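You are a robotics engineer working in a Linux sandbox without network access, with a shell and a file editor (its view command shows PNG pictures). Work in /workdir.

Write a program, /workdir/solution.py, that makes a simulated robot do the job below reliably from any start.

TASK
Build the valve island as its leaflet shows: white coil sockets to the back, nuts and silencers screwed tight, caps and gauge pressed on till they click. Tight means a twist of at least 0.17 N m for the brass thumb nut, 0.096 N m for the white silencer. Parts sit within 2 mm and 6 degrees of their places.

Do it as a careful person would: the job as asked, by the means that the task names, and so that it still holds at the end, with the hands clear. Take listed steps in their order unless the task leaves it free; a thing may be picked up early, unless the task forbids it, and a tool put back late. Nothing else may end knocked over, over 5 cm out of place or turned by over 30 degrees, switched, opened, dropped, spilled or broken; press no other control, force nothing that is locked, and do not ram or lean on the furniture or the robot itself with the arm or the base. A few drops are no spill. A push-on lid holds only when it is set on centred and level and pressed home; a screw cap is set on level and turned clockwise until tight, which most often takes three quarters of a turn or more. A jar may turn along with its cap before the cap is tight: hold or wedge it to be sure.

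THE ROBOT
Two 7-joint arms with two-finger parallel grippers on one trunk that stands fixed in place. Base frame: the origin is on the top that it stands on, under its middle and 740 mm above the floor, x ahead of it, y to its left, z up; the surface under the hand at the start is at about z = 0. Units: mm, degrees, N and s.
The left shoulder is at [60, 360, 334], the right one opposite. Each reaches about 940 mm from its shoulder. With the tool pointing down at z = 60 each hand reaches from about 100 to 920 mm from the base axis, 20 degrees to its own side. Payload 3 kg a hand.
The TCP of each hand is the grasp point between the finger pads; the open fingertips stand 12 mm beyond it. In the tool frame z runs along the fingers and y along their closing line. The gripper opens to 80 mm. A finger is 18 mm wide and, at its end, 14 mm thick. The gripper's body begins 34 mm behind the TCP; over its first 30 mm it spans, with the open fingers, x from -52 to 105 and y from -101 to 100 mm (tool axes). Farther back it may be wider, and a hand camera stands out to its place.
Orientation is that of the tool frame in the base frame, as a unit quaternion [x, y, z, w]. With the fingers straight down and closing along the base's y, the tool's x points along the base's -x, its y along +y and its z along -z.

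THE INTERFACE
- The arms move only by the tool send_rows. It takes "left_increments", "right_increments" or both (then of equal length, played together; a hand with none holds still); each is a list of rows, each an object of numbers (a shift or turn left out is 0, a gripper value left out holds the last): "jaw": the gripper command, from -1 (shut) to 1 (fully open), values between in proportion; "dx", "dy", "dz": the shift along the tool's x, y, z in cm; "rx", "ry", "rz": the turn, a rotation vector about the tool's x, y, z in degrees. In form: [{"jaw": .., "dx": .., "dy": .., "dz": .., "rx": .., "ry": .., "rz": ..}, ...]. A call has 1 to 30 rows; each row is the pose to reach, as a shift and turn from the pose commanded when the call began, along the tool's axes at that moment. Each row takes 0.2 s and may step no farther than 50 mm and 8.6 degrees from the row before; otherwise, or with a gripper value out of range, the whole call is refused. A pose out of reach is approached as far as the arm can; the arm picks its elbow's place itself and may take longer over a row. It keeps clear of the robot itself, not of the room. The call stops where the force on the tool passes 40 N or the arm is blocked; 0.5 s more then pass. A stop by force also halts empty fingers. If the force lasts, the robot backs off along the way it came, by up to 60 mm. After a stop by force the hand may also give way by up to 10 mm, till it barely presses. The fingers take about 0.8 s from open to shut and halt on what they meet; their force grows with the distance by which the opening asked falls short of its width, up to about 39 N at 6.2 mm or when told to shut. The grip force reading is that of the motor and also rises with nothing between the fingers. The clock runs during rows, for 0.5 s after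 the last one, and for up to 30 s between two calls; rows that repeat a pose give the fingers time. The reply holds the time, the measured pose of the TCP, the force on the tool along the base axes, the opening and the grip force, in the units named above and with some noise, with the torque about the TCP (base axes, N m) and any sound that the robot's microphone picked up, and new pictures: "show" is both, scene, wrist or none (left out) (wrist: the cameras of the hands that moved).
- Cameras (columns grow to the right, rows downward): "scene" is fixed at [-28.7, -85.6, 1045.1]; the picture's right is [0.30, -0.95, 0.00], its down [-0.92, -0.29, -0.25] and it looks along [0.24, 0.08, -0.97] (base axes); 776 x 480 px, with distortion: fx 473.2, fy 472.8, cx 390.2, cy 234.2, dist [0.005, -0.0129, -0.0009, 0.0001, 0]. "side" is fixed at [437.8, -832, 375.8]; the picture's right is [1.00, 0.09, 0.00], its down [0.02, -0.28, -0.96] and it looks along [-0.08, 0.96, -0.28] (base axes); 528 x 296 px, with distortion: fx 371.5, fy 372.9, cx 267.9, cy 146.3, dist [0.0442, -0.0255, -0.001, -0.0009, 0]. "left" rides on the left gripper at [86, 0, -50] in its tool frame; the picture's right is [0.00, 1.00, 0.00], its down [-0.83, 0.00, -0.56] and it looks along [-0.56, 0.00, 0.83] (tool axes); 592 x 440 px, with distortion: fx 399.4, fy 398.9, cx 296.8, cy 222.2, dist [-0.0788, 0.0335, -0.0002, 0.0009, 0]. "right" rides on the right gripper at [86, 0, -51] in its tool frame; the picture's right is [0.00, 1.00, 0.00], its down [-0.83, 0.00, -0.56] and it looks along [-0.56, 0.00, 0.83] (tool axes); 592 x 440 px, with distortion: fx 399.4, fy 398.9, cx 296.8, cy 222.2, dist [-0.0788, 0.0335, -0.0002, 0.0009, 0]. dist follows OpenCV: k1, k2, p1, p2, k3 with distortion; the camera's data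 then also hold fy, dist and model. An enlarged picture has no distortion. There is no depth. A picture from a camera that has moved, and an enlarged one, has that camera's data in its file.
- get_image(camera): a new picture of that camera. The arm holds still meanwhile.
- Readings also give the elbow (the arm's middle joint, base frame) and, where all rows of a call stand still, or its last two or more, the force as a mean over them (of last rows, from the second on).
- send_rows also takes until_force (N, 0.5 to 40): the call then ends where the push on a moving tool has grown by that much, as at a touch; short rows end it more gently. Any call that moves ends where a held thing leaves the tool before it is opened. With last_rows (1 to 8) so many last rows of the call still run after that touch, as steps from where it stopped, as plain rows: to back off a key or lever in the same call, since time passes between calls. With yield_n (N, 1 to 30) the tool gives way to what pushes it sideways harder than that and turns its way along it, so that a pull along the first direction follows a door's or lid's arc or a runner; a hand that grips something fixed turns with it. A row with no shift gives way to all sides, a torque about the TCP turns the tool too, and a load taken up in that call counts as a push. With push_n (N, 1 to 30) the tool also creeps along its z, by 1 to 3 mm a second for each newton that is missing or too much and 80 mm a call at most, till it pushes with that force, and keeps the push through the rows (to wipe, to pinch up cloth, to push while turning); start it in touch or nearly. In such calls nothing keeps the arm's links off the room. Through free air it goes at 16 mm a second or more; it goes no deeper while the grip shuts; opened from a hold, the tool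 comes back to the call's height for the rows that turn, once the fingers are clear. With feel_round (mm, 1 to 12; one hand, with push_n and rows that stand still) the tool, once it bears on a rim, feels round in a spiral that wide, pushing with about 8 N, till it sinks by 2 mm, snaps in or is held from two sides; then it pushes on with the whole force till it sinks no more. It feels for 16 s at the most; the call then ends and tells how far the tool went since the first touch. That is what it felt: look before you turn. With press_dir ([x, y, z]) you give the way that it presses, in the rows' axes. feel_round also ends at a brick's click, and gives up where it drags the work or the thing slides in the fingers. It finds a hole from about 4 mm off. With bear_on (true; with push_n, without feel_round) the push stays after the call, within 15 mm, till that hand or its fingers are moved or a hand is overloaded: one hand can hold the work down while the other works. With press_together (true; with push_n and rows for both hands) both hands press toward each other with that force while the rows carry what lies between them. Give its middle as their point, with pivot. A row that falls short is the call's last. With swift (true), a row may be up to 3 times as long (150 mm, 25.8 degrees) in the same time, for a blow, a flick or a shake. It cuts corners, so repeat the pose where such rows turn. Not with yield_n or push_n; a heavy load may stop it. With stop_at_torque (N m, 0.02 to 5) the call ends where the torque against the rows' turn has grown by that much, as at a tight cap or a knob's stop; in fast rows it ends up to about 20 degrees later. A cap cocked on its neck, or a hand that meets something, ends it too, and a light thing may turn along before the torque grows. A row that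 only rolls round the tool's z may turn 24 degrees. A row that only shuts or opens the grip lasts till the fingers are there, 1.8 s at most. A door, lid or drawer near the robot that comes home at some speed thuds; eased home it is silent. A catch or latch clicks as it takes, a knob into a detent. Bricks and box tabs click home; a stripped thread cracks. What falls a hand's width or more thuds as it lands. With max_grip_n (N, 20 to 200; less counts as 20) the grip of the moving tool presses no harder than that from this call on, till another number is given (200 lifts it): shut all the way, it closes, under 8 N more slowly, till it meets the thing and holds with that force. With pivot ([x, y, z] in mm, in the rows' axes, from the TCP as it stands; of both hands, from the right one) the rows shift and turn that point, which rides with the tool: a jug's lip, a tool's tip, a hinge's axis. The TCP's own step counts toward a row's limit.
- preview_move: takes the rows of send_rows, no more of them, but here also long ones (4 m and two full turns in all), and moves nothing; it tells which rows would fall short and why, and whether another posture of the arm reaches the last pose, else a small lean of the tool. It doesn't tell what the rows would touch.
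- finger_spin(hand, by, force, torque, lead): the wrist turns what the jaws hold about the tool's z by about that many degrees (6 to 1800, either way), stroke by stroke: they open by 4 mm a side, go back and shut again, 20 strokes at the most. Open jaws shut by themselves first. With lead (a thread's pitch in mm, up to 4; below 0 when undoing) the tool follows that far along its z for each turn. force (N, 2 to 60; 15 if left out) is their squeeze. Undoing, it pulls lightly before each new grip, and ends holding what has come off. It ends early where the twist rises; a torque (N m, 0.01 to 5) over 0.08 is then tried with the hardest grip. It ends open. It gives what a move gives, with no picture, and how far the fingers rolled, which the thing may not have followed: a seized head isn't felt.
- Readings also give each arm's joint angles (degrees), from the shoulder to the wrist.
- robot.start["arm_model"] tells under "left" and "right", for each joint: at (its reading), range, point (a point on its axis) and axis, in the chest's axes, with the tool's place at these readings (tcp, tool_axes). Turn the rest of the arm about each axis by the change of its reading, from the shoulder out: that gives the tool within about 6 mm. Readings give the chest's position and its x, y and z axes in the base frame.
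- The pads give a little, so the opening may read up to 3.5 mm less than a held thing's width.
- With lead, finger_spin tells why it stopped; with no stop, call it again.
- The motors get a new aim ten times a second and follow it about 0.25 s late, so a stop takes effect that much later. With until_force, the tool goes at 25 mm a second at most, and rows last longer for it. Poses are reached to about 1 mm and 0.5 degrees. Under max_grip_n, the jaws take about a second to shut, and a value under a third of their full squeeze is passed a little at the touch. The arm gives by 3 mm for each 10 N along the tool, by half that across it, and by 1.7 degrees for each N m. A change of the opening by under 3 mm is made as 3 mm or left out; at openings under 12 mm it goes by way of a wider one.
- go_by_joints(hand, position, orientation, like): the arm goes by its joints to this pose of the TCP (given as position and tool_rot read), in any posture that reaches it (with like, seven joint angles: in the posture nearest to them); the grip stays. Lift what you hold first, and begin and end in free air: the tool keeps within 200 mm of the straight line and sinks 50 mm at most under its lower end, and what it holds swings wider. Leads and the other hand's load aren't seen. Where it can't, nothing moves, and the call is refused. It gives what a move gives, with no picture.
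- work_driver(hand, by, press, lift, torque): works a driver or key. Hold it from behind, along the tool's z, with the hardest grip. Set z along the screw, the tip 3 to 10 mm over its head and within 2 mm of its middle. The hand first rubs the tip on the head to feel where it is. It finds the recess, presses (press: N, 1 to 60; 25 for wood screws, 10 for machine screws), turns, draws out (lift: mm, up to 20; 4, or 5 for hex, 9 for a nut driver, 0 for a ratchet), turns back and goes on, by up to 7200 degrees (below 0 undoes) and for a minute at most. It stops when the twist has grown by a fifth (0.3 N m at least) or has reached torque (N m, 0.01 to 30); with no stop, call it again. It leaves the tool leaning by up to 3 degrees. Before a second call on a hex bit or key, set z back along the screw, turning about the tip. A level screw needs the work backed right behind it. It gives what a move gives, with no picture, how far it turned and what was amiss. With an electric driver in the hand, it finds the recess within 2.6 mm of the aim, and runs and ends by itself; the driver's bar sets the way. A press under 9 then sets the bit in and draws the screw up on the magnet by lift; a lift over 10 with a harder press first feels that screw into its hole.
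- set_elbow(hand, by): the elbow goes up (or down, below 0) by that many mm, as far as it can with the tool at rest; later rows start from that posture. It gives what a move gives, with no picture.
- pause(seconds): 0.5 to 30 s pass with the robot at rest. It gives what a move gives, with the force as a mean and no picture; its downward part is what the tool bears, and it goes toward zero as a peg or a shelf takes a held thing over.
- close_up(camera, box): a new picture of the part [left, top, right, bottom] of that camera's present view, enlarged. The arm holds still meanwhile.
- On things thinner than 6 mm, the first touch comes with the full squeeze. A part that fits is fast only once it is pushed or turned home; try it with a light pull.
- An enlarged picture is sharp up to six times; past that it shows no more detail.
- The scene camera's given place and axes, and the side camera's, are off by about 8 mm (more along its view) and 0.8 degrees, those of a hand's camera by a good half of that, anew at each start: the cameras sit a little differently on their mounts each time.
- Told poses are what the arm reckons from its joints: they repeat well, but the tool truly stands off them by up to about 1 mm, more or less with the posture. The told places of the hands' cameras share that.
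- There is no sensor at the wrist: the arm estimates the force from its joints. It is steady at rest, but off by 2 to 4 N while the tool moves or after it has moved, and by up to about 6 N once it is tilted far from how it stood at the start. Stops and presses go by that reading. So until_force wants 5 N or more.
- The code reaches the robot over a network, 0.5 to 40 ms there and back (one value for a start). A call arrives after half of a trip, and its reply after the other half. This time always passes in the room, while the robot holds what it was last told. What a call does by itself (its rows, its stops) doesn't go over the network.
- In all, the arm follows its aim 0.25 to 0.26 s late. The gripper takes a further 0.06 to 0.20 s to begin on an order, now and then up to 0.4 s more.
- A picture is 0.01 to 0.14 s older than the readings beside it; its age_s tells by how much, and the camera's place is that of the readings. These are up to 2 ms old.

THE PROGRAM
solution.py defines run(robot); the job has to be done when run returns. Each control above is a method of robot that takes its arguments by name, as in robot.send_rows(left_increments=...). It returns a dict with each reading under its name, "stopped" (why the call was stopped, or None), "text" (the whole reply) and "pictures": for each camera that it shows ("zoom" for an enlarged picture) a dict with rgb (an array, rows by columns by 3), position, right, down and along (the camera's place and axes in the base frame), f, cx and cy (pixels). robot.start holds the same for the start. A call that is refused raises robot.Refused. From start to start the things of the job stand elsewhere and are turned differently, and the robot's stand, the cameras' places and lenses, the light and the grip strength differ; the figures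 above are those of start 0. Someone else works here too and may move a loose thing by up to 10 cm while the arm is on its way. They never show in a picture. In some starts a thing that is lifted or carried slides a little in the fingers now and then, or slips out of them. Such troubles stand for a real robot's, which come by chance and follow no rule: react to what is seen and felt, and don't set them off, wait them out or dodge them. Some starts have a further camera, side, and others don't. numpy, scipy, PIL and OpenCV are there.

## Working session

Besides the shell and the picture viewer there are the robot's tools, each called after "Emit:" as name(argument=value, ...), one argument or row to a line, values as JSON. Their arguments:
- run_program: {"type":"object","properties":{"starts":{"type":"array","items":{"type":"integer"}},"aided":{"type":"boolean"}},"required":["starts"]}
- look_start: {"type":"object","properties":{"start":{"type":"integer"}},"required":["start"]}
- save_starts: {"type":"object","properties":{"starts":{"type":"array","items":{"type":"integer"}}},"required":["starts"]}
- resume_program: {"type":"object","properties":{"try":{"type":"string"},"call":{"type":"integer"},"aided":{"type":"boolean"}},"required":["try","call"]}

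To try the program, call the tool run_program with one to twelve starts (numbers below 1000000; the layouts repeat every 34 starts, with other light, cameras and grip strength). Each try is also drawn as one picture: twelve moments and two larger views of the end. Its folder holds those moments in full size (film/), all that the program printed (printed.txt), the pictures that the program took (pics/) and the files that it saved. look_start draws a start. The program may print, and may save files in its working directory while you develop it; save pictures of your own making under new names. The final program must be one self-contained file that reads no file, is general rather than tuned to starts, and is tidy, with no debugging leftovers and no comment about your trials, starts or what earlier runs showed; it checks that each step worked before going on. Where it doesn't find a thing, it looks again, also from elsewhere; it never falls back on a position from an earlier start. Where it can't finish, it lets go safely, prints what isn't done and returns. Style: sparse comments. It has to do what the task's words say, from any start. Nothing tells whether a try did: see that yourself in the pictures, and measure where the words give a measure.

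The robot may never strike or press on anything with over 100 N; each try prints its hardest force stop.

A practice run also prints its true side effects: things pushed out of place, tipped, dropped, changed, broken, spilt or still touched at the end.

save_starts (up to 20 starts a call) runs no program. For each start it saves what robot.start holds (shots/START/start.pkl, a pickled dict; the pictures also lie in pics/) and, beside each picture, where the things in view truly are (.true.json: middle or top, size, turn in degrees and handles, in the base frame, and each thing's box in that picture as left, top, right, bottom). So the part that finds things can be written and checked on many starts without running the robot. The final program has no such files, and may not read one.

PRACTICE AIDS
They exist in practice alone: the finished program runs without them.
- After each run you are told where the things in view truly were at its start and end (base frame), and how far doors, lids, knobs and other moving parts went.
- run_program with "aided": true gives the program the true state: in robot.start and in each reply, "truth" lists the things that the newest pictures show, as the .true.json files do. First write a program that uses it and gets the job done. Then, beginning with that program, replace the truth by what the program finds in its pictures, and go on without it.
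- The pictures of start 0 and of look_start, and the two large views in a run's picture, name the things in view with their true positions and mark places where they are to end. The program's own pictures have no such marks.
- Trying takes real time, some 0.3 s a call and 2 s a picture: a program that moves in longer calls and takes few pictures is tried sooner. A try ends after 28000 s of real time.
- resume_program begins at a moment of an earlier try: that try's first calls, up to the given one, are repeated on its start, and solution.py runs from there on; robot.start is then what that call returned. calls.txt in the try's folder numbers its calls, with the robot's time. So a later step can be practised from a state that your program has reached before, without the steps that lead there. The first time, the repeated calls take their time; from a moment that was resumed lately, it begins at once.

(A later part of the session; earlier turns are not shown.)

```bash
cd /workdir; cat src/p5_find.py; cat dev/lib.py dev/logwrap.py dev/exp2.py dev/t6.py dev/ed.py
```

```text
# ---------------------------------------------------------------- finding things

SURE, LIKELY = 0.58, 0.42


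def plan_view(view, frame, xs, ys):
    """The picture as seen square-on in the frame's xy plane, rows along ys, and where it is valid."""
    x, y = np.meshgrid(xs, ys)
    uv = view.project(apply(frame, np.stack([x, y, 0 * x], -1)))
    return view.sample(view.smooth, uv), view.inside(uv)


def spot_manifold(view, level):
    """How well the twelve port dots are found at that level in one picture, and the island's frame."""
    xs, ys = np.arange(-650.0, 350.0), np.arange(130.0, 480.0)
    base = shift(z=level) @ turn("z", -90)
    flat, valid = plan_view(view, base, xs, ys)
    grey = np.log(flat.mean(2) + 8)
    dark = cv2.morphologyEx(grey, cv2.MORPH_BLACKHAT, cv2.getStructuringElement(cv2.MORPH_ELLIPSE, (13, 13)))
    dark = (dark * valid).astype(np.float32)
    best = (0.0, None)
    for angle in np.arange(-21.0, 22.0, 3.0):
        pattern = np.zeros((91, 151), np.float32)
        for x, y, _ in apply(turn("z", angle), np.c_[PORTS, np.zeros(12)]):
            cv2.circle(pattern, (round(16 * (75 + x)), round(16 * (45 + y))), 44, 1.0, -1, shift=4)
        pattern = cv2.GaussianBlur(pattern, (0, 0), 1.3)
        match = cv2.matchTemplate(dark, pattern, cv2.TM_CCOEFF_NORMED)
        match *= cv2.matchTemplate(dark, pattern / pattern.sum(), cv2.TM_CCORR) > 0.08
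        _, score, _, (col, row) = cv2.minMaxLoc(match)
        if score > best[0]:
            best = (score, base @ shift(xs[col + 75], ys[row + 45]) @ turn("z", angle))
    return best


def patches(view, tone, size, z):
    """Pixels in the middle of patches of that tone and about that size, and how clear each is."""
    key = (tone, size)
    if key not in view.cache:
        plane = np.float32(view.tones[TONES.index(tone)] == 100)
        colours = view.colours
        if tone == "black":
            feature = plane * (np.clip(-colours.mean(2), 0, 1) + np.clip(4 * (colours @ (1, 0, -1) + 0.1), 0, 0.5))
        elif tone == "white":
            feature = np.clip(colours.mean(2), -0.5, 1)
        else:
            feature = plane
        reach = (view.eye[2] - z) / max(-view.frame[2, 2], 0.5)
        sigma = 0.3 * size * view.focal[0] / reach
        near, wide = (cv2.GaussianBlur(np.float32(feature), (0, 0), s) for s in (sigma, 2 * sigma))
        peak = near - (1.0 if tone == "white" else 0.5) * wide
        top = (peak == cv2.dilate(peak, np.ones((int(3 * sigma) | 1,) * 2))) & (peak > 0.1)
        rows, cols = np.nonzero(top & (cv2.blur(plane, (int(2 * sigma) | 1,) * 2) > 0.35))
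        view.cache[key] = np.c_[cols, rows], peak[rows, cols] * (2.0 if tone == "white" else 1.0)
    return view.cache[key]


def best_views(views, point, others, count=3):
    """The views that show that point best."""
    merits = []
    for view in views:
        off = view.eye - point
        if off[2] > 0.45 * np.linalg.norm(off) and view.inside(view.project(point), 4):
            near = point + np.array([[0, 0, 0], [12, 0, 0], [-12, 0, 0], [0, 12, 0], [0, -12, 0]])
            clear = (view.inside(view.project(near)) & ~view.hidden(near, others)).mean()
            merits.append((clear ** 2 * off[2] / (off @ off), view))
    return [view for merit, view in sorted(merits, key=lambda m: -m[0])[:count] if merit > 0]


def attitudes(name, fallen):
    """The orientations to try for a part."""
    kind = KINDS[name]
    rests = [np.eye(4)] + (kind.fallen if fallen else [])
    if name == "silencer" and not fallen:
        rests = kind.fallen[:1]
    out = []
    for rest in rests:
        standing = abs(rest[2, 2]) > 0.99
        span = kind.period if standing or name == "block" else 360
        out += [turn("z", yaw) @ rest for yaw in range(0, span, 15)]
    return out


def match_patch(views, view, pixel, name, level, others, fallen):
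    """The best pose for a part that lies on that level and shows some of itself at that pixel of the view."""
    shape, guesses = SHAPES[name], []
    reach = min(shape.radius, 26)
    slides = np.array([(x, y, 0) for x in np.arange(-26, 27, 2.0) for y in np.arange(-26, 27, 2.0)
                       if np.hypot(x, y) <= reach])
    for R in attitudes(name, fallen):
        T = resting(shape, R, level)
        middle = apply(T, shape.skin[shape.skin_tones > 0, 0].mean(0))
        T = shift(*(view.on_level(pixel, middle[2] + 5)[0] - middle)[:2]) @ T
        guesses.append(best_slide(view, shape, T, slides, 1.4))
    guesses.sort(key=lambda g: -g[0])
    best = None
    for merit, T in guesses[:6 if fallen else 4]:
        if merit < max(0.3, 0.8 * guesses[0][0]) or (best and best.score > SURE):
            break
        scale = max(1.0, view.focal[0] / np.linalg.norm(view.eye - T[:3, 3]))
        T = fit([view], shape, T, others, spreads=np.geomspace(2.5 * scale, 1.2, 4))
        if rate([view], shape, T, others) > 0.25:
            T = fit(views, shape, T, others, spreads=(2.5, 1.5, 1))
            score = rate(views, shape, T, others)
            if best is None or score > best.score:
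                best = Thing(name, T, score)
    return best


def overlap(a, b, by=3):
    """Whether two things would take up the same room."""
    apart = np.linalg.norm(a.centre - b.centre)
    if apart > a.shape.radius + b.shape.radius:
        return False
    return apart < 12 or b.shape.depth(apply(inv(b.T) @ a.T, a.shape.cloud)).min() < -by


def seeds_for(views, name, known, level, where):
    """Patches that may be a part of that name, as point, view and pixel; the likeliest first."""
    others, seeds, ranks = posed(known), [], []
    height = level + min(1.2 * SHAPES[name].middle[2], 25)
    for tone, size in KINDS[name].patches.items():
        mine, strengths = [], []
        for view in views:
            pixels, strength = patches(view, tone, size, height)
            if len(pixels):
                points = view.on_level(pixels, height)
                keep = view.inside(pixels, 5) & where(points) & (unit(view.eye - points)[:, 2] > 0.5)
                keep[keep] = ~view.hidden(points[keep], others)
                mine += [(p, view, px) for p, px in zip(points[keep], pixels[keep])]
                strengths += list(strength[keep])
        # A true patch shows in every view of its place.
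        points, votes, chances = np.array([s[0] for s in mine]), np.zeros(len(mine)), np.zeros(len(mine))
        for view in views if mine else ():
            shown = view.inside(view.project(points), 15) & (unit(view.eye - points)[:, 2] > 0.55)
            shown[shown] = ~view.hidden(points[shown], others)
            near = np.linalg.norm(points[:, None] - points, axis=2) < 16
            vote = (near * np.array([s[1] is view for s in mine]) * strengths).max(1)
            votes, chances = votes + vote, chances + (shown | (vote > 0))
        seeds += mine
        ranks += [vote / (chance + 0.3) * unit(s[1].eye - s[0])[2] for vote, chance, s in zip(votes, chances, mine)]
    return [seeds[i] for i in np.argsort(ranks)[::-1]]


def candidates(views, name, known, level, where, fallen=False, enough=1):
    """Places where a part of that name may lie on that level, the best first; where tests points."""
    others, found, tried = posed(known), [], []
    for point, view, pixel in seeds_for(views, name, known, level, where):
        sure = [t for t in found if t.score > SURE]
        if len(sure) >= enough or len(tried) >= 45:
            break
        if any(t.shape.depth(apply(inv(t.T), point)) < 8 for t in sure) \
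                or sum(np.linalg.norm(p - point) < 16 for p in tried) >= 2:
            continue
        tried.append(point)
        thing = match_patch(best_views(views, point, others), view, pixel, name, level, others, fallen)
        if thing and thing.score > 0.25 and not any(overlap(thing, t, 7 if fallen and t.loose else 3)
                                                    for t in known if t.name != "fittings"):
            found.append(thing)
    kept = []
    for thing in sorted(found, key=lambda t: -t.score):
        if not any(overlap(thing, t) for t in kept):
            kept.append(thing)
    return kept


def find_drilled(views, name, known, level, where):
    """A grey bar or block on that level, by the two dark holes farthest apart in its top."""
    shape, others, guesses = SHAPES[name], posed(known), []
    top, span = level + shape.corners[:, 2].max(), {"bar": 176.0, "holder": 120.6}[name]
    for view in views:
        light = view.colours.mean(2)
        size = int(14 * view.focal[0] / (view.eye[2] - top)) | 1
        dark = cv2.morphologyEx(light, cv2.MORPH_BLACKHAT, np.ones((size, size)))
        dark = cv2.GaussianBlur(dark, (0, 0), size / 8)
        rows, cols = np.nonzero((dark == cv2.dilate(dark, np.ones((size, size)))) & (dark > 0.17))
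        if len(rows) < 2:
            continue
        dots = view.on_level(np.c_[cols, rows], top)
        keep = where(dots) & (unit(view.eye - dots)[:, 2] > 0.5)
        keep[keep] = ~view.hidden(dots[keep], others)
        dots, depths = dots[keep], dark[rows, cols][keep]
        for i, j in zip(*np.nonzero(np.triu(abs(np.linalg.norm(dots[:, None] - dots, axis=2) - span) < 4))):
            way = dots[j] - dots[i]
            between = view.project(dots[i] + np.r_[0.1:0.35:6j, 0.65:0.9:6j][:, None] * way)
            between = view.sample(view.colours, between)
            if between.mean(1).min() > -0.2 and np.linalg.norm(between @ CHROMA.T, axis=1).max() < 0.35:
                T = shift(*(dots[i] + way / 2)[:2], level) @ turn("z", np.degrees(np.arctan2(way[1], way[0])))
                guesses.append((min(depths[i], depths[j]) - 0.6 * between.mean(1).std(), view, T))
    best = Thing(name, None, 0.0)
    for _, view, T in sorted(guesses, key=lambda g: -g[0])[:40]:
        T = fit([view], shape, T, others, spreads=(2, 1))
        if best.score < SURE and rate([view], shape, T, others) > 0.4:
            seeing = best_views(views, apply(T, shape.middle) + 12 * UP, others)
            T = fit(seeing, shape, T, others, spreads=(3, 2, 1))
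            best = max(best, Thing(name, T, rate(seeing, shape, T, others)), key=lambda t: t.score)
    return [best] if best.score > LIKELY else []


def find_leaflet(views, island, lefts):
    """A leaflet standing behind the island, with its left end somewhere in that range."""
    rim = np.array([(u, 5, 9) for u in np.linspace(-200, 200, 17)]
                   + [(u, 0.5 * r, 0.866 * r) for u in (-203, 203) for r in (30, 60, 90, 120)])
    mat = np.array([(u, -6, 0) for u in np.linspace(-200, 200, 17)]
                   + [(u, v, 0) for u in (-217, 217) for v in (0, 5, 10, 15)])
    guesses = np.array([island @ shift(u + 210, v, -DECK) @ turn("z", yaw) for u in np.arange(*lefts, 6.0)
                        for v in range(120, 280, 5) for yaw in (-6, -4, -2, 0, 2, 4, 6)])
    points = np.einsum("nij,pj->npi", guesses[:, :3, :3], np.vstack([rim, mat])) + guesses[:, None, :3, 3]
    total = np.zeros(len(guesses))
    for view in views:
        uv = view.project(points)
        light, seen = np.clip(view.sample(view.colours.mean(2), uv), 0, 0.6), view.inside(uv)
        total += ((light[:, :len(rim)] - light[:, len(rim):]) * seen[:, :len(rim)] * seen[:, len(rim):]).sum(1)
    T = fit(views, SHAPES["leaflet"], guesses[np.argmax(total)], spreads=(3, 2, 1))
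    return Thing("leaflet", T, total.max())


def find_strangers(views, island, known):
    """Whatever stands on the neighbour's mat, as round posts."""
    xs, ys = np.arange(424.0, 640.0, 2), np.arange(-100.0, 200.0, 2)
    frame = island @ shift(z=12 - DECK)
    points = apply(frame, np.stack([*np.meshgrid(xs, ys), np.zeros((len(ys), len(xs)))], -1))
    odd, seen = np.zeros(points.shape[:2]), np.zeros(points.shape[:2])
    for view in views:
        uv = view.project(points)
        valid = view.inside(uv) & (unit(view.eye - points)[..., 2] > 0.65)
        valid[valid] = ~view.hidden(points[valid], posed(known))
        if valid.sum() > 2000:
            colours = view.sample(view.colours, uv)
            off = colours - np.median(colours[valid], axis=0)
            differs = (np.linalg.norm(off @ CHROMA.T, axis=2) > 0.1) | (abs(off.mean(2) + 0.15) > 0.45)
            odd, seen = odd + valid * differs, seen + valid
    taken = cv2.morphologyEx((odd > 0.6 * seen).astype(np.uint8), cv2.MORPH_CLOSE, np.ones((5, 5)))
    depth, posts = 2 * cv2.distanceTransform(np.pad(taken, 1), cv2.DIST_L2, 5)[1:-1, 1:-1], []
    while depth.max() > 11:
        _, radius, _, (col, row) = cv2.minMaxLoc(depth)
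        posts.append(rod(2 * radius + 2, -DECK, 2, at=(xs[col], ys[row])))
        cv2.circle(depth, (col, row), int(radius / 2) + 2, 0, -1)
    return [Thing("strangers", island, shape=Shape(posts, (), 3.0))] if posts else []
import os;os.environ['OMP_NUM_THREADS']=os.environ['OPENBLAS_NUM_THREADS']='1'
import sys,pickle,json,time,glob
sys.path.insert(0,'/workdir/dev')
for _f in sorted(glob.glob('/workdir/src/p*.py')): exec(compile(open(_f).read(),_f,'exec'))
from sheet import sheet
np.set_printoptions(precision=2,suppress=True,linewidth=200)
def start(s): return pickle.load(open(f'/workdir/shots/{s}/start.pkl','rb'))
def things(s):
    seen={}
    for f in glob.glob(f'/workdir/shots/{s}/pics/*.true.json'):
        for t in json.load(open(f))['things']: seen[(t['name'],tuple(t['centre']))]=t
    return list(seen.values())
def arms(s=0):
    d=start(s);c=pose(d['chest position'],np.array(d['chest axes']).T)
    return {h:Arm(d['arm_model'][h],c) for h in HANDS}
def views_of(run,cams=None):
    cams=cams or {}
    out=[]
    for p in pickle.load(open(f'/workdir/runs/{run}/log.pkl','rb')):
        v=View(p,cams.setdefault(p['cam'],Camera()));v.p=p;out.append(v)
    return out
def overlay(view,items,z=4,pad=12,others=(),box=None):
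    O=[Outline(view,s,T,[*others,*[x for x in items if x[1] is not T]]) for s,T in items]
    uv=np.vstack([o.uv for o in O]+[np.zeros((0,2))])
    if box is None:
        if len(uv)==0: return view.rgb
        lo=np.maximum(uv.min(0)-pad,0).astype(int);hi=np.minimum(uv.max(0)+pad,(view.width,view.height)).astype(int)
    else: lo,hi=np.maximum(np.array(box[:2]),0).astype(int),np.array(box[2:]).astype(int)
    im=cv2.resize(view.rgb[lo[1]:hi[1],lo[0]:hi[0]],None,fx=z,fy=z,interpolation=cv2.INTER_CUBIC)
    for p in uv: cv2.circle(im,tuple((((p-lo+.5)*z-.5)*8).astype(int).tolist()),int(8*max(1,z/4)),(255,0,255),-1,cv2.LINE_AA,3)
    return im
def calls(run):
    out=[]
    with open(f'/workdir/runs/{run}/calls.pkl','rb') as f:
        while True:
            try: out.append(pickle.load(f))
            except Exception: break
    files=sorted(glob.glob(f'/workdir/runs/{run}/pics/*.png'),key=lambda x:int(os.path.basename(x).split('_')[0]));used={}
    for name,args,reply,dt in out:
        for cam,p in reply.get('pictures',{}).items():
            mine=[x for x in files if x.endswith(f'_{cam}.png')]
            k=used.get(cam,0)
            while k<len(mine) and np.abs(np.array(json.load(open(mine[k][:-3]+'json'))['position'] if json.load(open(mine[k][:-3]+'json')).get('position') else p['position'])-p['position']).max()>.2: k+=1
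            if k<len(mine): p['file']=mine[k]
            used[cam]=k+1
    return out
def loaded(reply):
    r=dict(reply)
    if 'pictures' in r: r['pictures']={c:{**p,'rgb':cv2.imread(p['file'])[:,:,::-1].copy()} for c,p in r['pictures'].items() if 'file' in p}
    return r
class Replay:
    """Feeds the logged replies back, whatever is asked, as long as the controls match."""
    class Refused(Exception): pass
    def __init__(s,run): s.log=calls(run);s.start=loaded(s.log[0][2]);s.i=0
    def __getattr__(s,name):
        def f(**k):
            s.i+=1
            if s.i>=len(s.log) or s.log[s.i][0]!=name: raise EOFError(f'replay differs at {s.i}: {name}')
            if 'refused' in s.log[s.i][2]: raise s.Refused(s.log[s.i][2]['refused'])
            return loaded(s.log[s.i][2])
        return f
def run_views(run,upto=10**9):
    """The rig and the hand views of a run, without replaying its logic."""
    R=Replay(run);rig=Rig(R);vs=[]
    for i,(name,args,reply,dt) in enumerate(R.log[1:upto],1):
        if name=='get_image' and args['camera'] in HANDS and 'refused' not in reply:
            R.i=i-1;v=rig.look(args['camera']);v.call=i;v.hand=args['camera'];v.opening=rig.opening(v.hand);v.q=rig.joints(v.hand);vs.append(v)
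        elif name!='get_image': rig.state.update({k:x for k,x in reply.items() if k!='pictures'})
    return rig,vs
def surveyed(run,upto=10**9):
    """A Survey as it stands after the cameras are settled, from a run's pictures."""
    import os
    rig,vs=run_views(run,upto);room=Room(rig);sv=Survey(room);f=f'/workdir/runs/{run}/sight.pkl'
    if os.path.exists(f): Ts=pickle.load(open(f,'rb'))
    else: Ts=[sight_manifold(v) for v in vs];pickle.dump(Ts,open(f,'wb'))
    sv.views=vs;sv.sightings=[(v,T) for v,T in zip(vs,Ts) if T is not None]
    T=shift(*np.median([T[:2,3] for v,T in sv.sightings],0),28)@turn('z',-90)
    room.things=[Thing('manifold',T),Thing('fittings',T)];sv.set_island(T);sv.settle_cameras()
    return sv
def states(d):
    out=[]
    with open(d+'/states.pkl','rb') as f:
        while True:
            try: out.append(pickle.load(f))
            except Exception: return out
def restore(room,st):
    def th(name,T,score,fitted,solids):
        shape=None
        if solids: shape=Shape([Solid([(c[c[:,2]==z,:2],z) for z in np.unique(c[:,2])]) for c in solids],(),3.)
        t=Thing(name,T,score,shape);t.fitted=fitted;return t
    room.island=st['island'];room.table=room.island[2,3]-DECK;room.things=[th(*t) for t in st['things']];room.update()
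    room.loads={h:l and (th(*l[0]),l[1]) for h,l in st['loads'].items()}
    for h,(fix,mat,err,*more) in st['cams'].items():
        c=room.rig.cameras[h];c.fix,c.mat,c.arm.errors=fix,mat,np.r_[err,0,0,0][:10]
        if more: c.mount,c.offset=more
class Past:
    """A logged run: at(n) gives the room as it stood at picture call n, with that view."""
    def __init__(s,run):
        s.R=Replay(run);s.S=states(f'/workdir/runs/{run}');s.rig=Rig(s.R);s.room=Room(s.rig);s.sv=Survey(s.room);s.F=Finder(s.sv)
        s.pics=[i for i,c in enumerate(s.R.log) if c[0]=='get_image']
    def at(s,n):
        s.rig.state=dict(s.R.start)
        for name,args,reply,dt in s.R.log[1:n+1]: s.rig.state.update({k:x for k,x in reply.items() if k!='pictures'})
        st=[x for x in s.S if x['n']<n or (x['n']==n and x['tag']=='step')];restore(s.room,st[-1])
        if s.R.log[n][0]=='get_image':
            s.R.i=n-1;h=s.R.log[n][1]['camera'];v=Rig.look(s.rig,h);v.hand=h;v.call=n;return v
def save(name,ims,cols=3,w=None):
    H=max(i.shape[0] for i in ims);W=max(i.shape[1] for i in ims);rows=-(-len(ims)//cols)
    out=np.zeros((rows*H,cols*W,3),np.uint8)
    for k,i in enumerate(ims): out[k//cols*H:k//cols*H+i.shape[0],k%cols*W:k%cols*W+i.shape[1]]=i
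    if w and out.shape[1]>w: out=cv2.resize(out,None,fx=w/out.shape[1],fy=w/out.shape[1],interpolation=cv2.INTER_AREA)
    cv2.imwrite(f'/workdir/tmp/{name}.png',out[:,:,::-1])
def marked(view,shape,T,others=(),size=330,r=None):
    """Crop with edge points, green where borne out."""
    o=Outline(view,shape,T,others,3.);c=view.project(apply(T,shape.middle));r=r or int(shape.radius*view.focal[0]/np.linalg.norm(view.eye-apply(T,shape.middle)))+8;z=size/(2*r)
    M=np.float32([[z,0,(r-c[0])*z],[0,z,(r-c[1])*z]]);im=cv2.warpAffine(view.rgb,M,(size,size),flags=cv2.INTER_CUBIC)
    if o.count:
        off,m=o.peaks(1.5);g=np.exp(-.5*off**2)*np.minimum(m/.6,1)
        for p,x in zip(o.uv,g): cv2.circle(im,tuple(((M@np.r_[p,1])*8).astype(int).tolist()),10,(int(255*(1-x)),int(255*x),0),-1,cv2.LINE_AA,3)
    cv2.putText(im,'%.2f f%.2f'%(rate([view],shape,T,others),tone_fill(view,shape,T,others)),(3,16),0,.55,(255,255,0),1)
    return im


import pickle as _pickle, time as _time, traceback as _tb
_LOG, _CAP = None, 4500
class _Late(BaseException): pass
def _dbg(*a):
    with open("dbg.txt", "a") as f: print(_LOG.n if _LOG else "", *[np.round(x, 2) if isinstance(x, (float, np.ndarray)) else x for x in a], file=f)
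class _Log:
    def __init__(s, robot):
        s.r, s.Refused, s.start, s.n = robot, robot.Refused, robot.start, 0; s.t0 = _time.time()
        s.f = open("calls.pkl", "wb"); s.put("start", {}, robot.start, 0)
    def put(s, name, args, reply, dt):
        reply = dict(reply)
        if "pictures" in reply: reply["pictures"] = {c: {k: v for k, v in p.items() if k != "rgb"} for c, p in reply["pictures"].items()}
        _pickle.dump((name, args, reply, dt), s.f); s.f.flush()
    def __getattr__(s, name):
        def f(**k):
            t = _time.time(); s.n += 1
            if t - s.t0 > _CAP: raise _Late()
            try: r = getattr(s.r, name)(**k)
            except s.Refused as e:
                s.put(name, k, {"refused": str(e)}, _time.time() - t); raise
            s.put(name, k, r, _time.time() - t); return r
        return f
def _state(room):
    rig = room.rig
    th = lambda t: (t.name, t.T, t.score, t.fitted, [s.corners for s in t.shape.solids] if t.name == "strangers" else None)
    return dict(n=_LOG.n, island=room.island, things=[th(t) for t in room.things], loads={h: l and (th(l[0]), l[1]) for h, l in room.loads.items()},
                cams={h: (c.fix, c.mat, c.arm.errors, c.mount, c.offset) for h, c in rig.cameras.items()})
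def _spy(cls, name, before=None, after=None):
    f = getattr(cls, name, None)
    if f is None: return
    def g(s, *a, **k):
        x = before(s, *a, **k) if before else None
        r = f(s, *a, **k)
        if after: after(s, r, x, *a, **k)
        return r
    setattr(cls, name, g)
def _save(room, tag):
    with open("states.pkl", "ab") as f: _pickle.dump({**_state(room), "tag": tag}, f)
def _look(s, hand): _save(_ROOM[0], "look")
_ROOM = []
_spy(Room, "__init__", None, lambda s, r, x, rig: _ROOM.append(s))
_spy(Rig, "look", lambda s, hand: _ROOM[-1].island is not None and _save(_ROOM[-1], "look"))
_spy(Worker, "fit_part", lambda s, b: (_save(s.room, "step"), _dbg("STEP", b.name, "t", s.rig.state["time_s"])))
_spy(Worker, "move", lambda s, p: _dbg(" plan", p.hand, "at", p.part.centre.round(), "tilt", round(tilt_of(p.part.T)), "slant", round(tilt_of(p.pick.T @ DOWN)), round(tilt_of(p.place.T @ DOWN)), "w", p.hold[2], p.pick.opening, "lift", p.pick.lift, p.place.lift, "cost", p.cost, "to", p.berth.base.name if p.berth.base else (p.berth.spot.round(), p.berth.tilt, round(tilt_of(p.goal))), "INPLACE" * (p.place is p.pick)))
_spy(Finder, "confirm", lambda s, v, p: p.T, lambda s, r, x, v, p: _dbg("  confirm", untwist(inv(x) @ p.T)[[0, 1, 5]], p.score))
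_spy(Finder, "in_hand", None, lambda s, r, _, v, p, x, hold: _dbg("  in_hand", np.r_[apply(r[0], hold[0]) - apply(x, hold[0]), untwist(r[0] @ inv(x))[3:]], r[1], "op", [s.rig.opening(h) for h in HANDS]))
def _extra(s, r, x, control, **k):
    more = {a: b for a, b in r.items() if not a.startswith(("left_", "right_", "chest")) and a not in ("text", "pictures", "time_s") and b is not None}
    more = {a: str(b)[:70] for a, b in more.items() if "joints allow" not in a and "head pan" not in a and "so far" not in a and a != "taken" and "changed by as much" not in str(b)}
    if more and control not in ("preview_move", "finger_spin"): _dbg("   >", control, more)
_spy(Rig, "call", None, _extra)
_spy(Finder, "drift", None, lambda s, r, x, v, b, *a: _dbg("  drift", untwist(inv(b.T) @ r @ b.T)[[0, 1, 2, 5]]))
_spy(Finder, "changes", None, lambda s, r, x: _dbg("  changes", *[p.round() for p in r]))
_spy(Finder, "inspect", None, lambda s, r, x, n, p, f: _dbg("  inspect", p.round(), r and r.score))
_spy(Worker, "peck", None, lambda s, r, x, *a: _dbg("  peck", r))
_spy(Finder, "search", lambda s, *a, **k: _dbg(" search", *a), lambda s, r, x, *a, **k: _dbg(" found", *((r.centre.round(), round(tilt_of(r.T)), r.score) if r else [None])))
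_spy(Worker, "verify", None, lambda s, r, x, *a: _dbg("  verify", *(r if isinstance(r, tuple) else [r])))
_spy(Worker, "lower", None, lambda s, r, x, *a, **k: s.rig.state["stopped"] and _dbg("  stop", r))
_spy(Trouble, "__init__", lambda s, *a: _dbg("  TROUBLE", *a))
_run = run
def run(robot):
    global _LOG
    t, c = _time.time(), _time.process_time()
    _LOG = _Log(robot)
    try: _run(_LOG)
    except _Late: print("WALL CAP")
    except Exception: print(_tb.format_exc()[-900:])
    print("wall", round(_time.time() - t), "cpu", round(_time.process_time() - c))
def _mech(s, r, x, control, **k):
    if control == "finger_spin" or "push_n" in k or k.get("until_force", 0) > 10:
        h = k.get("hand") or min(HANDS, key=lambda h: s.tool(h)[2, 3])
        _dbg("   #", control, k.get("until_force", ""), (inv(_ROOM[-1].island) @ s.tool(h))[:3, 3], "op", s.opening(h), r.get("fingers rolled", ""), r.get("strokes", ""), (r["stopped"] or "")[:60] if control == "finger_spin" or "push_n" in k else "", r.get("heard", ""))
_spy(Rig, "call", None, _mech)
_spy(Room, "allows", None, lambda s, r, x, h, T: r or _dbg("  denied", h, T[:3, 3].round(), round(tilt_of(T @ DOWN))))
_spy(Room, "hop", None, lambda s, r, x, h, T, q: r or _dbg("  declined", h, T[:3, 3].round(), q.round(), s.base_gaps(h, q).round()))

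_fit, _seat, _bad = Worker.fit_part, PressFit.seat, []
def _fit_part(s, b):
    names = {x.name for x in _bad}
    under = any(np.linalg.norm((x.T - b.T)[:2, 3]) < 15 for x in _bad if x.name != "bar")
    if under or (b.name in ("bar", "nut") and names - {"nut"}): _bad.append(b); return True
    if not _fit(s, b): _bad.append(b); print("FAILED", b.name)
    return True
Worker.fit_part = _fit_part
PressFit.seat = lambda s, *a: _seat(s, *a) or s.name == "cap"
"""Whole program on the mock."""
from mock import *
os.makedirs('/workdir/tmp/m',exist_ok=True)
exec(compile(open('/workdir/dev/logwrap.py').read(),'logwrap','exec'))
for n in eval(sys.argv[1]):
    d=f'/workdir/tmp/m/{n}';os.makedirs(d,exist_ok=True);os.chdir(d);os.system('rm -f dbg.txt states.pkl')
    import mock;mock._dbg=_dbg;m=Mock(n,sys.argv[2:]);run(m);print(n,'calls',m.n,'pics',m.pics,'t',round(m.t),'hits',m.hits[:8],flush=True)
def sub(p,a,b,n=1):
    p=p if '/' in p else [f for f in __import__('glob').glob('/workdir/src/p*.py') if f.split('/')[-1].startswith(p)][0]
    s=open(p).read();assert s.count(a)>=1,(p,a);open(p,'w').write(s.replace(a,b) if n==0 else s.replace(a,b,n))
def between(p,a,b,new):
    p=p if '/' in p else [f for f in __import__('glob').glob('/workdir/src/p*.py') if f.split('/')[-1].startswith(p)][0]
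    s=open(p).read();i=s.index(a);j=s.index(b,i+1) if b else len(s);open(p,'w').write(s[:i]+new+s[j:])
```

```bash
cd /workdir; cat src/p4_vision.py; cat dev/t52.py dev/t53.py
```

```text
# ---------------------------------------------------------------- pictures

# Hue (degrees), its tolerance and the least saturation of each paint, in log colour.
PAINTS = {"orange": (62, 11, 0.5), "red": (35, 16, 0.42), "green": (172, 30, 0.24), "blue": (240, 25, 0.38),
          "brass": (74, 16, 0.42), "yellow": (82, 12, 0.6)}
CHROMA = np.array([[0.7071, -0.7071, 0], [0.4082, 0.4082, -0.8165]], np.float32)


class Camera:
    """What has been learnt about one camera: how its told pose follows from the tool's (mount and offset),
    what takes that to its true pose (fix), and the colour that it gives the mat."""

    def __init__(self, arm=None):
        self.arm, self.mount, self.offset, self.fix = arm, np.eye(4), np.zeros(3), np.eye(4)
        self.mat = np.log([86.0, 94.0, 95.0])


class View:
    def __init__(self, picture, camera, joints=None, screens=()):
        self.camera, self.joints, self.screens = camera, joints, list(screens)
        self.rgb = picture["rgb"]
        self.height, self.width = self.rgb.shape[:2]
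        axes = np.array([picture["right"], picture["down"], picture["along"]]).T
        self.told = pose(picture["position"], Rotation.from_matrix(axes).as_matrix())
        self.focal = np.array([picture["f"], picture.get("fy", picture["f"])])
        self.centre = np.array([picture["cx"], picture["cy"]])
        self.dist = np.array(picture.get("dist", np.zeros(5)), float)
        self.cache = {}
        self.locate()

    def locate(self, frame=None):
        if frame is None:
            frame = shift(*-self.camera.offset) @ self.told @ self.camera.fix
            if self.joints is not None:
                frame = self.camera.arm.bias(self.joints) @ frame
        self.frame, self.back, self.eye, self.cones = frame, inv(frame), frame[:3, 3], {}

    @property
    def tool(self):
        return self.frame @ inv(self.camera.mount @ self.camera.fix)

    def project(self, points):
        p = apply(self.back, points)
        xy = np.clip(p[..., :2] / np.maximum(p[..., 2:], 1.0), -2, 2)
        x, y = xy[..., 0], xy[..., 1]
        k1, k2, p1, p2, _ = self.dist
        r2 = x * x + y * y
        g = 1 + k1 * r2 + k2 * r2 * r2
        xy = np.stack([x * g + 2 * p1 * x * y + p2 * (r2 + 2 * x * x),
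                       y * g + 2 * p2 * x * y + p1 * (r2 + 2 * y * y)], -1)
        return xy * self.focal + self.centre

    def on_level(self, pixels, z):
        """Where the rays of these pixels meet the height z."""
        xy = (np.asarray(pixels, float).reshape(-1, 1, 2) - self.centre) / self.focal
        xy = cv2.undistortPoints(xy, np.eye(3), self.dist)[:, 0]
        rays = np.c_[xy, np.ones(len(xy))] @ self.frame[:3, :3].T
        return self.eye + rays * ((z - self.eye[2]) / np.minimum(rays[:, 2], -1e-3))[:, None]

    def inside(self, uv, border=2):
        return ((uv > border) & (uv < (self.width - 1 - border, self.height - 1 - border))).all(-1)

    def hidden(self, points, things=()):
        """Whether one of these posed shapes, or the robot, is in front of each point."""
        out = np.zeros(len(points), bool)
        if len(points):
            ways = unit(points - self.eye)
            axis = unit(ways.mean(0))
            spread = np.arccos(min(1.0, (ways @ axis).min()))
            for shape, T in [*things, *self.screens]:
                key = (id(shape), T.tobytes())
                if key not in self.cones:
                    off = apply(T, shape.cover[:, :3]) - self.eye
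                    size = np.arcsin(np.minimum(shape.cover[:, 3] / np.linalg.norm(off, axis=1), 1))
                    self.cones[key] = (unit(off) * 0.99999, np.where(size > 1.5, np.pi, size), inv(T))
                centres, sizes, back = self.cones[key]
                if (np.arccos(centres @ axis) < sizes + spread).any():
                    out |= shape.hides(apply(back, points), apply(back, self.eye))
        return out

    def sample(self, image, uv):
        flat = np.asarray(uv, np.float32).reshape(len(uv), -1, 2)
        out = cv2.remap(image, flat, None, cv2.INTER_LINEAR, borderMode=cv2.BORDER_REPLICATE)
        return out.reshape(uv.shape[:-1] + image.shape[2:])

    @property
    def smooth(self):
        if "smooth" not in self.cache:
            self.cache["smooth"] = cv2.GaussianBlur(self.rgb.astype(np.float32), (0, 0), 0.7)
        return self.cache["smooth"]

    @property
    def colours(self):
        """Log colour, with the mat's brightness at zero and the camera's cast taken out."""
        return np.log(self.smooth + 8) - (self.camera.mat + (0.1, 0.0, -0.02)).astype(np.float32)

    @property
    def tones(self):
        """One plane for each tone: 100 where the pixel has it, less where sheen or shade could hide it."""
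        if "tones" not in self.cache:
            colours = self.colours
            chroma, light = colours @ CHROMA.T, colours.mean(2)
            hue = np.degrees(np.arctan2(chroma[..., 1], chroma[..., 0]))
            strength = np.linalg.norm(chroma, axis=2)
            planes = {None: light < -99, "hole": light < -99, "black": (light < -0.12) & (strength < 0.24),
                      "white": (light > -0.05) & (strength < 0.3) & (chroma[..., 1] > -0.05)}
            for name, (middle, spread, least) in PAINTS.items():
                planes[name] = (abs(wrap(hue - middle)) < spread) & (strength > least)
            tones = np.uint8([100 * planes[t] for t in TONES])
            tones[TONES.index("black")][~planes["black"] & (light < 0.25) & (strength < 0.2)] = 70
            for name, (middle, spread, least) in PAINTS.items():
                shaded = (light < -0.3) & (abs(wrap(hue - middle)) < 1.5 * spread) & (strength > 0.55 * least)
                tones[TONES.index(name)][shaded & ~planes[name]] = 80
            self.cache["tones"] = tones
        return self.cache["tones"]

    @property
    def ridges(self):
        """One plane for each of eight normals: up to 255 where a sharp edge stands out of grain and shading."""
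        if "ridges" not in self.cache:
            x, y = np.meshgrid(*[np.arange(-7.0, 8.0)] * 2)
            image, planes = self.rgb @ np.vstack([np.full(3, 1 / 3), CHROMA]).T.astype(np.float32), []
            for angle in np.arange(8) * np.pi / 8:
                across, along = x * np.cos(angle) + y * np.sin(angle), y * np.cos(angle) - x * np.sin(angle)
                kernels = [across * np.exp(-0.5 * ((across / s) ** 2 + (along / 2) ** 2)) for s in (1.0, 3.0)]
                fine, broad = (np.sqrt(cv2.filter2D(image, -1, k / (k * across).sum()) ** 2 @ np.ones(3, np.float32))
                               for k in kernels)
                step = np.maximum(fine - 0.8 * broad, 0) ** 2
                floor = (1.5 * np.quantile(fine[::4, ::4], 0.3) + 0.004 * image[..., 0]) ** 2
                planes.append(255 * step / (step + floor))
            self.cache["ridges"] = np.uint8(planes)
        return self.cache["ridges"]

    def lookup(self, planes, which, uv):
        x, y = np.clip(np.rint(uv), 0, (self.width - 1, self.height - 1)).astype(int).T
        return planes[which, y, x].T

    def has_tone(self, uv, tones):
        return self.lookup(self.tones, tones, uv) == 100


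def lit(shape, T, points):
    """A weight that is small near the foot of a thing, where it stands in its own shade."""
    heights = shape.corners @ T[2, :3] + T[2, 3]
    return np.clip((points[:, 2] - heights.min()) / min(0.7 * np.ptp(heights), 18), 0.2, 1)


def ridge_of(normals):
    return np.rint(np.arctan2(normals[:, 1], normals[:, 0]) * 8 / np.pi).astype(int) % 8


class Outline:
    """The edges of a posed shape that a view shows, and the contrast across each of them."""

    def __init__(self, view, shape, T, others=(), reach=4.0, step=0.5):
        self.step, self.slack = step, max(1.0, 0.5 * view.focal[0] / np.linalg.norm(view.eye - T[:3, 3]))
        e = shape.edges
        front = np.einsum("nki,ni->nk", e[:, 2:], unit(apply(inv(T), view.eye) - e[:, 0]))
        rim = (front[:, 0] > 0) != (front[:, 1] > 0)
        pick = np.flatnonzero(rim | (shape.sharp & (front.min(1) > 0.12)))
        points = apply(T, e[pick, 0])
        keep = view.inside(view.project(points), 3)
        keep[keep] = ~view.hidden(points[keep], [(shape, T), *others])
        self.share = keep.mean() if len(keep) else 0.0
        pick = pick[keep]
        self.count, self.rim, self.tones = len(pick), rim[pick], shape.edge_tones[pick]
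        grazed = unit(np.einsum("nk,nki->ni", np.where(self.rim[:, None], abs(front[pick, ::-1]), 1), e[pick, 2:]))
        self.own = e[pick, 0] + shape.rounding * (shape.inward[pick] + grazed)
        self.points = apply(T, self.own)
        self.uv = view.project(self.points)
        self.plain = np.where(self.rim, 1.0, np.where(shape.bevelled[pick], 0.15, 0.6))
        if not self.count:
            return
        along = view.project(self.points + e[pick, 1] @ T[:3, :3].T) - self.uv
        length = np.linalg.norm(along, axis=1)
        self.weight = np.minimum(length, 6.0) / 3 * lit(shape, T, self.points) * shape.edge_weights[pick]
        along = unit(along)
        self.normal = along[:, ::-1] * (1, -1)
        slope = np.stack([view.project(self.points + 0.1 * a) - self.uv for a in np.eye(3)], 2) * 10
        pull = np.einsum("nk,nki->ni", self.normal, slope)
        marks = self.tones == TONES.index("hole")
        out = np.where(marks[:, None], np.cross(e[pick, 1], UP), e[pick, 2] + e[pick, 3]) @ T[:3, :3].T
        sign = np.where((pull * out).sum(1) < 0, -1.0, 1.0)[:, None]
        self.normal, self.pull = self.normal * sign, pull * sign
        n = int(max(reach, 2.5 * self.slack * (reach > 0)) / self.step) + 2
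        offsets = np.arange(-n, n + 1) * self.step
        line = self.uv[:, None] + offsets[:, None] * self.normal[:, None]
        aside = (along * np.minimum(length / 3, 2.0)[:, None])[:, None]
        colour = sum(view.sample(view.smooth, line + k * aside) for k in (-1, 0, 1)) / 3
        change = colour[:, 2:] - colour[:, :-2]
        grey = change.mean(2)
        self.offsets = offsets[1:-1]
        self.slope = np.sqrt(grey ** 2 + 4 * ((change - grey[..., None]) ** 2).mean(2))
        painted = self.rim & (self.tones >= TONES.index("orange"))
        inner = view.has_tone(line[:, 1:-1] - 2 * self.normal[:, None], self.tones)
        outer = view.has_tone(line[:, 1:-1] + 2.5 * self.normal[:, None], self.tones)
        trust = np.where(painted[:, None], np.where(inner, np.where(outer, 0.5, 1.0), 0.25), 1.0)
        darker = self.rim & (self.tones == TONES.index("black"))
        trust = np.where(darker[:, None] & (grey < 0), 0.4, trust)
        self.merit = trust * view.lookup(view.ridges, ridge_of(self.normal), line[:, 1:-1]) / 255

    def peaks(self, spread):
        """For each edge point the offset of the likeliest edge in the picture, and its merit."""
        s = self.slope
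        top = (s[:, 1:-1] >= s[:, :-2]) & (s[:, 1:-1] > s[:, 2:])
        merit = self.merit[:, 1:-1] * top
        k = np.argmax(merit ** 2 * np.exp(-0.5 * (self.offsets[1:-1] / spread) ** 2), 1)
        rows = np.arange(self.count)
        a, b, c = s[rows, k], s[rows, k + 1], s[rows, k + 2]
        between = np.clip(0.5 * (a - c) / np.minimum(a - 2 * b + c, -1e-6), -0.5, 0.5)
        return self.offsets[k + 1] + between * self.step, merit[rows, k]

    def agreement(self):
        """How much of the outline is borne out, on the whole and on its weakest side."""
        if self.count < 8:
            return 0.0
        offset, merit = self.peaks(1.5 * self.slack)
        near = np.exp(-0.5 * (offset / self.slack) ** 2) * np.minimum(merit / 0.6, 1)
        weight = self.weight * self.plain
        mean, a = near @ weight / weight.sum(), np.arange(8) * np.pi / 4
        sides = (self.normal @ [np.cos(a), np.sin(a)]).clip(0) ** 2 * weight[:, None]
        spare = 0.02 * weight.sum()
        return float(0.6 * mean + 0.4 * ((near @ sides + spare * mean) / (sides.sum(0) + spare)).min())


ON_TABLE = (30, 30, 0.01, 0.01, 0.01, 30)


def fit(views, shape, T, others=(), free=ON_TABLE, axes=np.eye(3), spreads=(4, 3, 2, 1.5, 1, 1), riders=(),
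        pivot=None):
    """Moves T until the shape's edges lie on the pictures' edges; free is how far each of the three
    shifts and three turns about the given axes may plausibly go. Riders are posed shapes that move along."""
    pivot, moved = shape.middle if pivot is None else pivot, np.zeros(6)
    basis, start = pose(apply(T, pivot), axes), T
    stiffness = np.diag(1 / np.array(free, float) ** 2)
    for spread in spreads:
        rows, misses, weights = [], [], []
        group = [(shape, T)] + [(s, T @ inv(start) @ S) for s, S in riders]
        for view, member in itertools.product(views, group):
            o = Outline(view, *member, [*others, *(g for g in group if g is not member)], 2 * spread)
            if o.count >= 6:
                offset, merit = o.peaks(spread)
                arm = o.points - apply(T, pivot)
                rows.append(np.c_[o.pull @ axes, np.radians(np.cross(arm, o.pull)) @ axes])
                misses.append(offset)
                weights.append(o.weight * merit ** 2)
        if not rows:
            break
        J, miss, weight = np.vstack(rows), np.concatenate(misses), np.concatenate(weights)
        step = np.zeros(6)
        for _ in range(4):
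            w = weight / (1 + ((miss - J @ step) / (0.5 * spread)) ** 2) ** 2
            step = np.linalg.solve(J.T @ (J * w[:, None]) + stiffness, J.T @ (w * miss) - stiffness @ moved)
        moved += step
        T = basis @ twist(moved) @ inv(basis) @ start
    return T


def coat(view, shape, T, others=()):
    """Pixels, tones and weights of the painted faces in view; each tone counts about alike."""
    points = apply(T, shape.skin[:, 0])
    facing = (shape.skin[:, 1] @ T[:3, :3].T * unit(view.eye - points)).sum(1)
    uv = view.project(points)
    keep = (facing > 0.2) & (shape.skin_tones > 0) & view.inside(uv)
    keep[keep] = ~view.hidden(points[keep], [(shape, T), *others])
    tones, area = shape.skin_tones[keep], (facing * lit(shape, T, points))[keep]
    total = np.bincount(tones, area)
    weight = area * (np.minimum(total / max(total.sum(), 1e-6), 0.3) / np.maximum(total, 1e-6))[tones]
    return uv[keep], tones, weight / max(weight.sum(), 1e-6)


def tone_fill(view, shape, T, others=()):
    uv, tones, weight = coat(view, shape, T, others)
    return view.lookup(view.tones, tones, uv) @ weight / 100 if len(uv) else 1.0


def best_slide(view, shape, T, slides, blur, others=()):
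    """The merit and the pose of the shape after the best of these shifts, taking edges up to blur mm off."""
    middle = apply(T, shape.middle)
    size = int(2 * blur * view.focal[0] / np.linalg.norm(view.eye - middle)) | 1
    if size not in view.cache:
        view.cache[size] = np.array([cv2.blur(cv2.dilate(p, np.ones((size, size))), (3, 3)) for p in view.ridges])
    o, (uv, tones, weight) = Outline(view, shape, T, others, 0.0), coat(view, shape, T, others)
    if o.count < 12:
        return 0.0, T
    moves = (view.project(middle + slides) - view.project(middle))[None]
    edges = o.weight @ view.lookup(view.cache[size], ridge_of(o.normal), o.uv[:, None] + moves) / o.weight.sum() / 255
    few = slice(None, None, len(uv) // 60 + 1)
    fill = weight[few] @ view.lookup(view.tones, tones[few], uv[few, None] + moves) / 100 / weight[few].sum() \
        if len(uv) else 1.0
    merit = edges * (0.2 + 0.8 * fill)
    return merit.max(), shift(*slides[np.argmax(merit)]) @ T


def rate(views, shape, T, others=()):
    """From 0 to 1, how well the pictures bear out the shape at T."""
    total, weights, most = 0.0, 1e-6, 0.0
    for view in views:
        o = Outline(view, shape, T, others, 3.0)
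        if o.count >= 12:
            painted = o.rim & (o.tones >= TONES.index("orange"))
            spill = view.has_tone(o.uv[painted] + 4 * o.normal[painted], o.tones[painted]).sum() / (o.rim.sum() + 1)
            weight = o.weight.sum() * o.share
            total += weight * o.agreement() * (0.2 + 0.8 * tone_fill(view, shape, T, others)) * (1 - spill)
            weights += weight
            most = max(most, o.share)
    return total / weights * min(1.0, most / 0.4)
"""Why can't a part be taken: run call name"""
from lib import *
from collections import Counter
def why(run,name,which=-1,near=None):
    P=Past(run);L=[l.split() for l in open(f'/workdir/runs/{run}/dbg.txt') if ' STEP '+name in l];n=int(L[which][0]);P.at(n);room=P.room;room.allows=lambda h,T:True
    for part in [t for t in room.named(name) if not t.fitted]:
        pl=Planner(room);C=Counter();ok=[];best=[]
        for base,hold,T in pl.grips(part):
            st=pl.clearance(T,hold[2],5.)
            if st is None:
                g=room.hand_gaps(shift(z=3)@T,hold[2]+5);C['fingers' if g[0]<.9 else 'body' if g[1]<3.9 else 'floor']+=1;best.append((min(g[0],g[1]-3),np.round(g,1),round(line_yaw(T[:3,1])),round(tilt_of(T@DOWN))));continue
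            for h in HANDS:
                a=room.rig.arms[h];q=a.postures(st.T,6.)
                if not len(q): C[h+' noIK']+=1;continue
                q2,c=room.postures(h,st.T)
                if not len(q2): C[h+' gap']+=1;continue
                s=pl.stance(h,T,hold[2],5.)
                if not s: C[h+' wayup']+=1;continue
                ok.append((round(base+s.cost,1),h,round(line_yaw(T[:3,1])),round(tilt_of(T@DOWN)),hold[2],round(room.base_gaps(h,s.q)[0])))
        print(run,n,name,part.centre.round(),'isl',apply(inv(room.island),part.centre).round(),round(tilt_of(part.T)),dict(C),len(ok),sorted(ok)[:4],[b[1:] for b in sorted(best,key=lambda b:-b[0])[:2]] if not ok else '')
    return P
if __name__=='__main__':
  for run,name,w in (('38','bar',-1),('51','cap',-1),('51','silencer',-1),('61','silencer',-1),('37','cap',-1),('41','coil',-1),('43','coil',-1)):
    why('010_start'+run,name,w)
from lib import *
def culprits(room,T,op):
    B=bounds(op);out=[]
    for t in room.things:
        p=apply(inv(T)@t.T,t.shape.cloud)
        g=[(np.linalg.norm(o.clip(0),axis=1)+o.max(1).clip(None,0)).min() for b in B for o in [np.maximum(b[::2]-p,p-b[1::2])]]
        if min(g[:6])<.9 or min(g[6:])<3.9: out.append((t.name,int(np.argmin(g)),round(min(g),1)))
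    return out
if __name__=='__main__':
  for run,n,name in (('51',684,'cap'),('37',815,'cap'),('61',924,'silencer'),('43',660,'coil')):
    P=Past('010_start'+run);P.at(n);room=P.room;pl=Planner(room)
    part=[t for t in room.named(name) if not t.fitted][0];print(run,name,'yaw',round(yaw_of(inv(room.island)@part.T)),round(heading_of(inv(room.island)@part.T)),[(apply(inv(room.island),s.corners).min(0).round(),apply(inv(room.island),s.corners).max(0).round()) for t in room.named('strangers') for s in t.shape.solids if np.linalg.norm(s.corners.mean(0)-part.centre)<90])
    k=0
    for base,hold,T in pl.grips(part):
        if (name!='cap' or abs(wrap(line_yaw(T[:3,1]),180))<1) and T[0,2]<=.01 and round(tilt_of(T@DOWN)) in (0,20,40) and k<7:
            k+=1;print('  ',round(line_yaw(T[:3,1])),round(tilt_of(T@DOWN)),hold[2],culprits(room,shift(z=2)@T,hold[2]+5))
```

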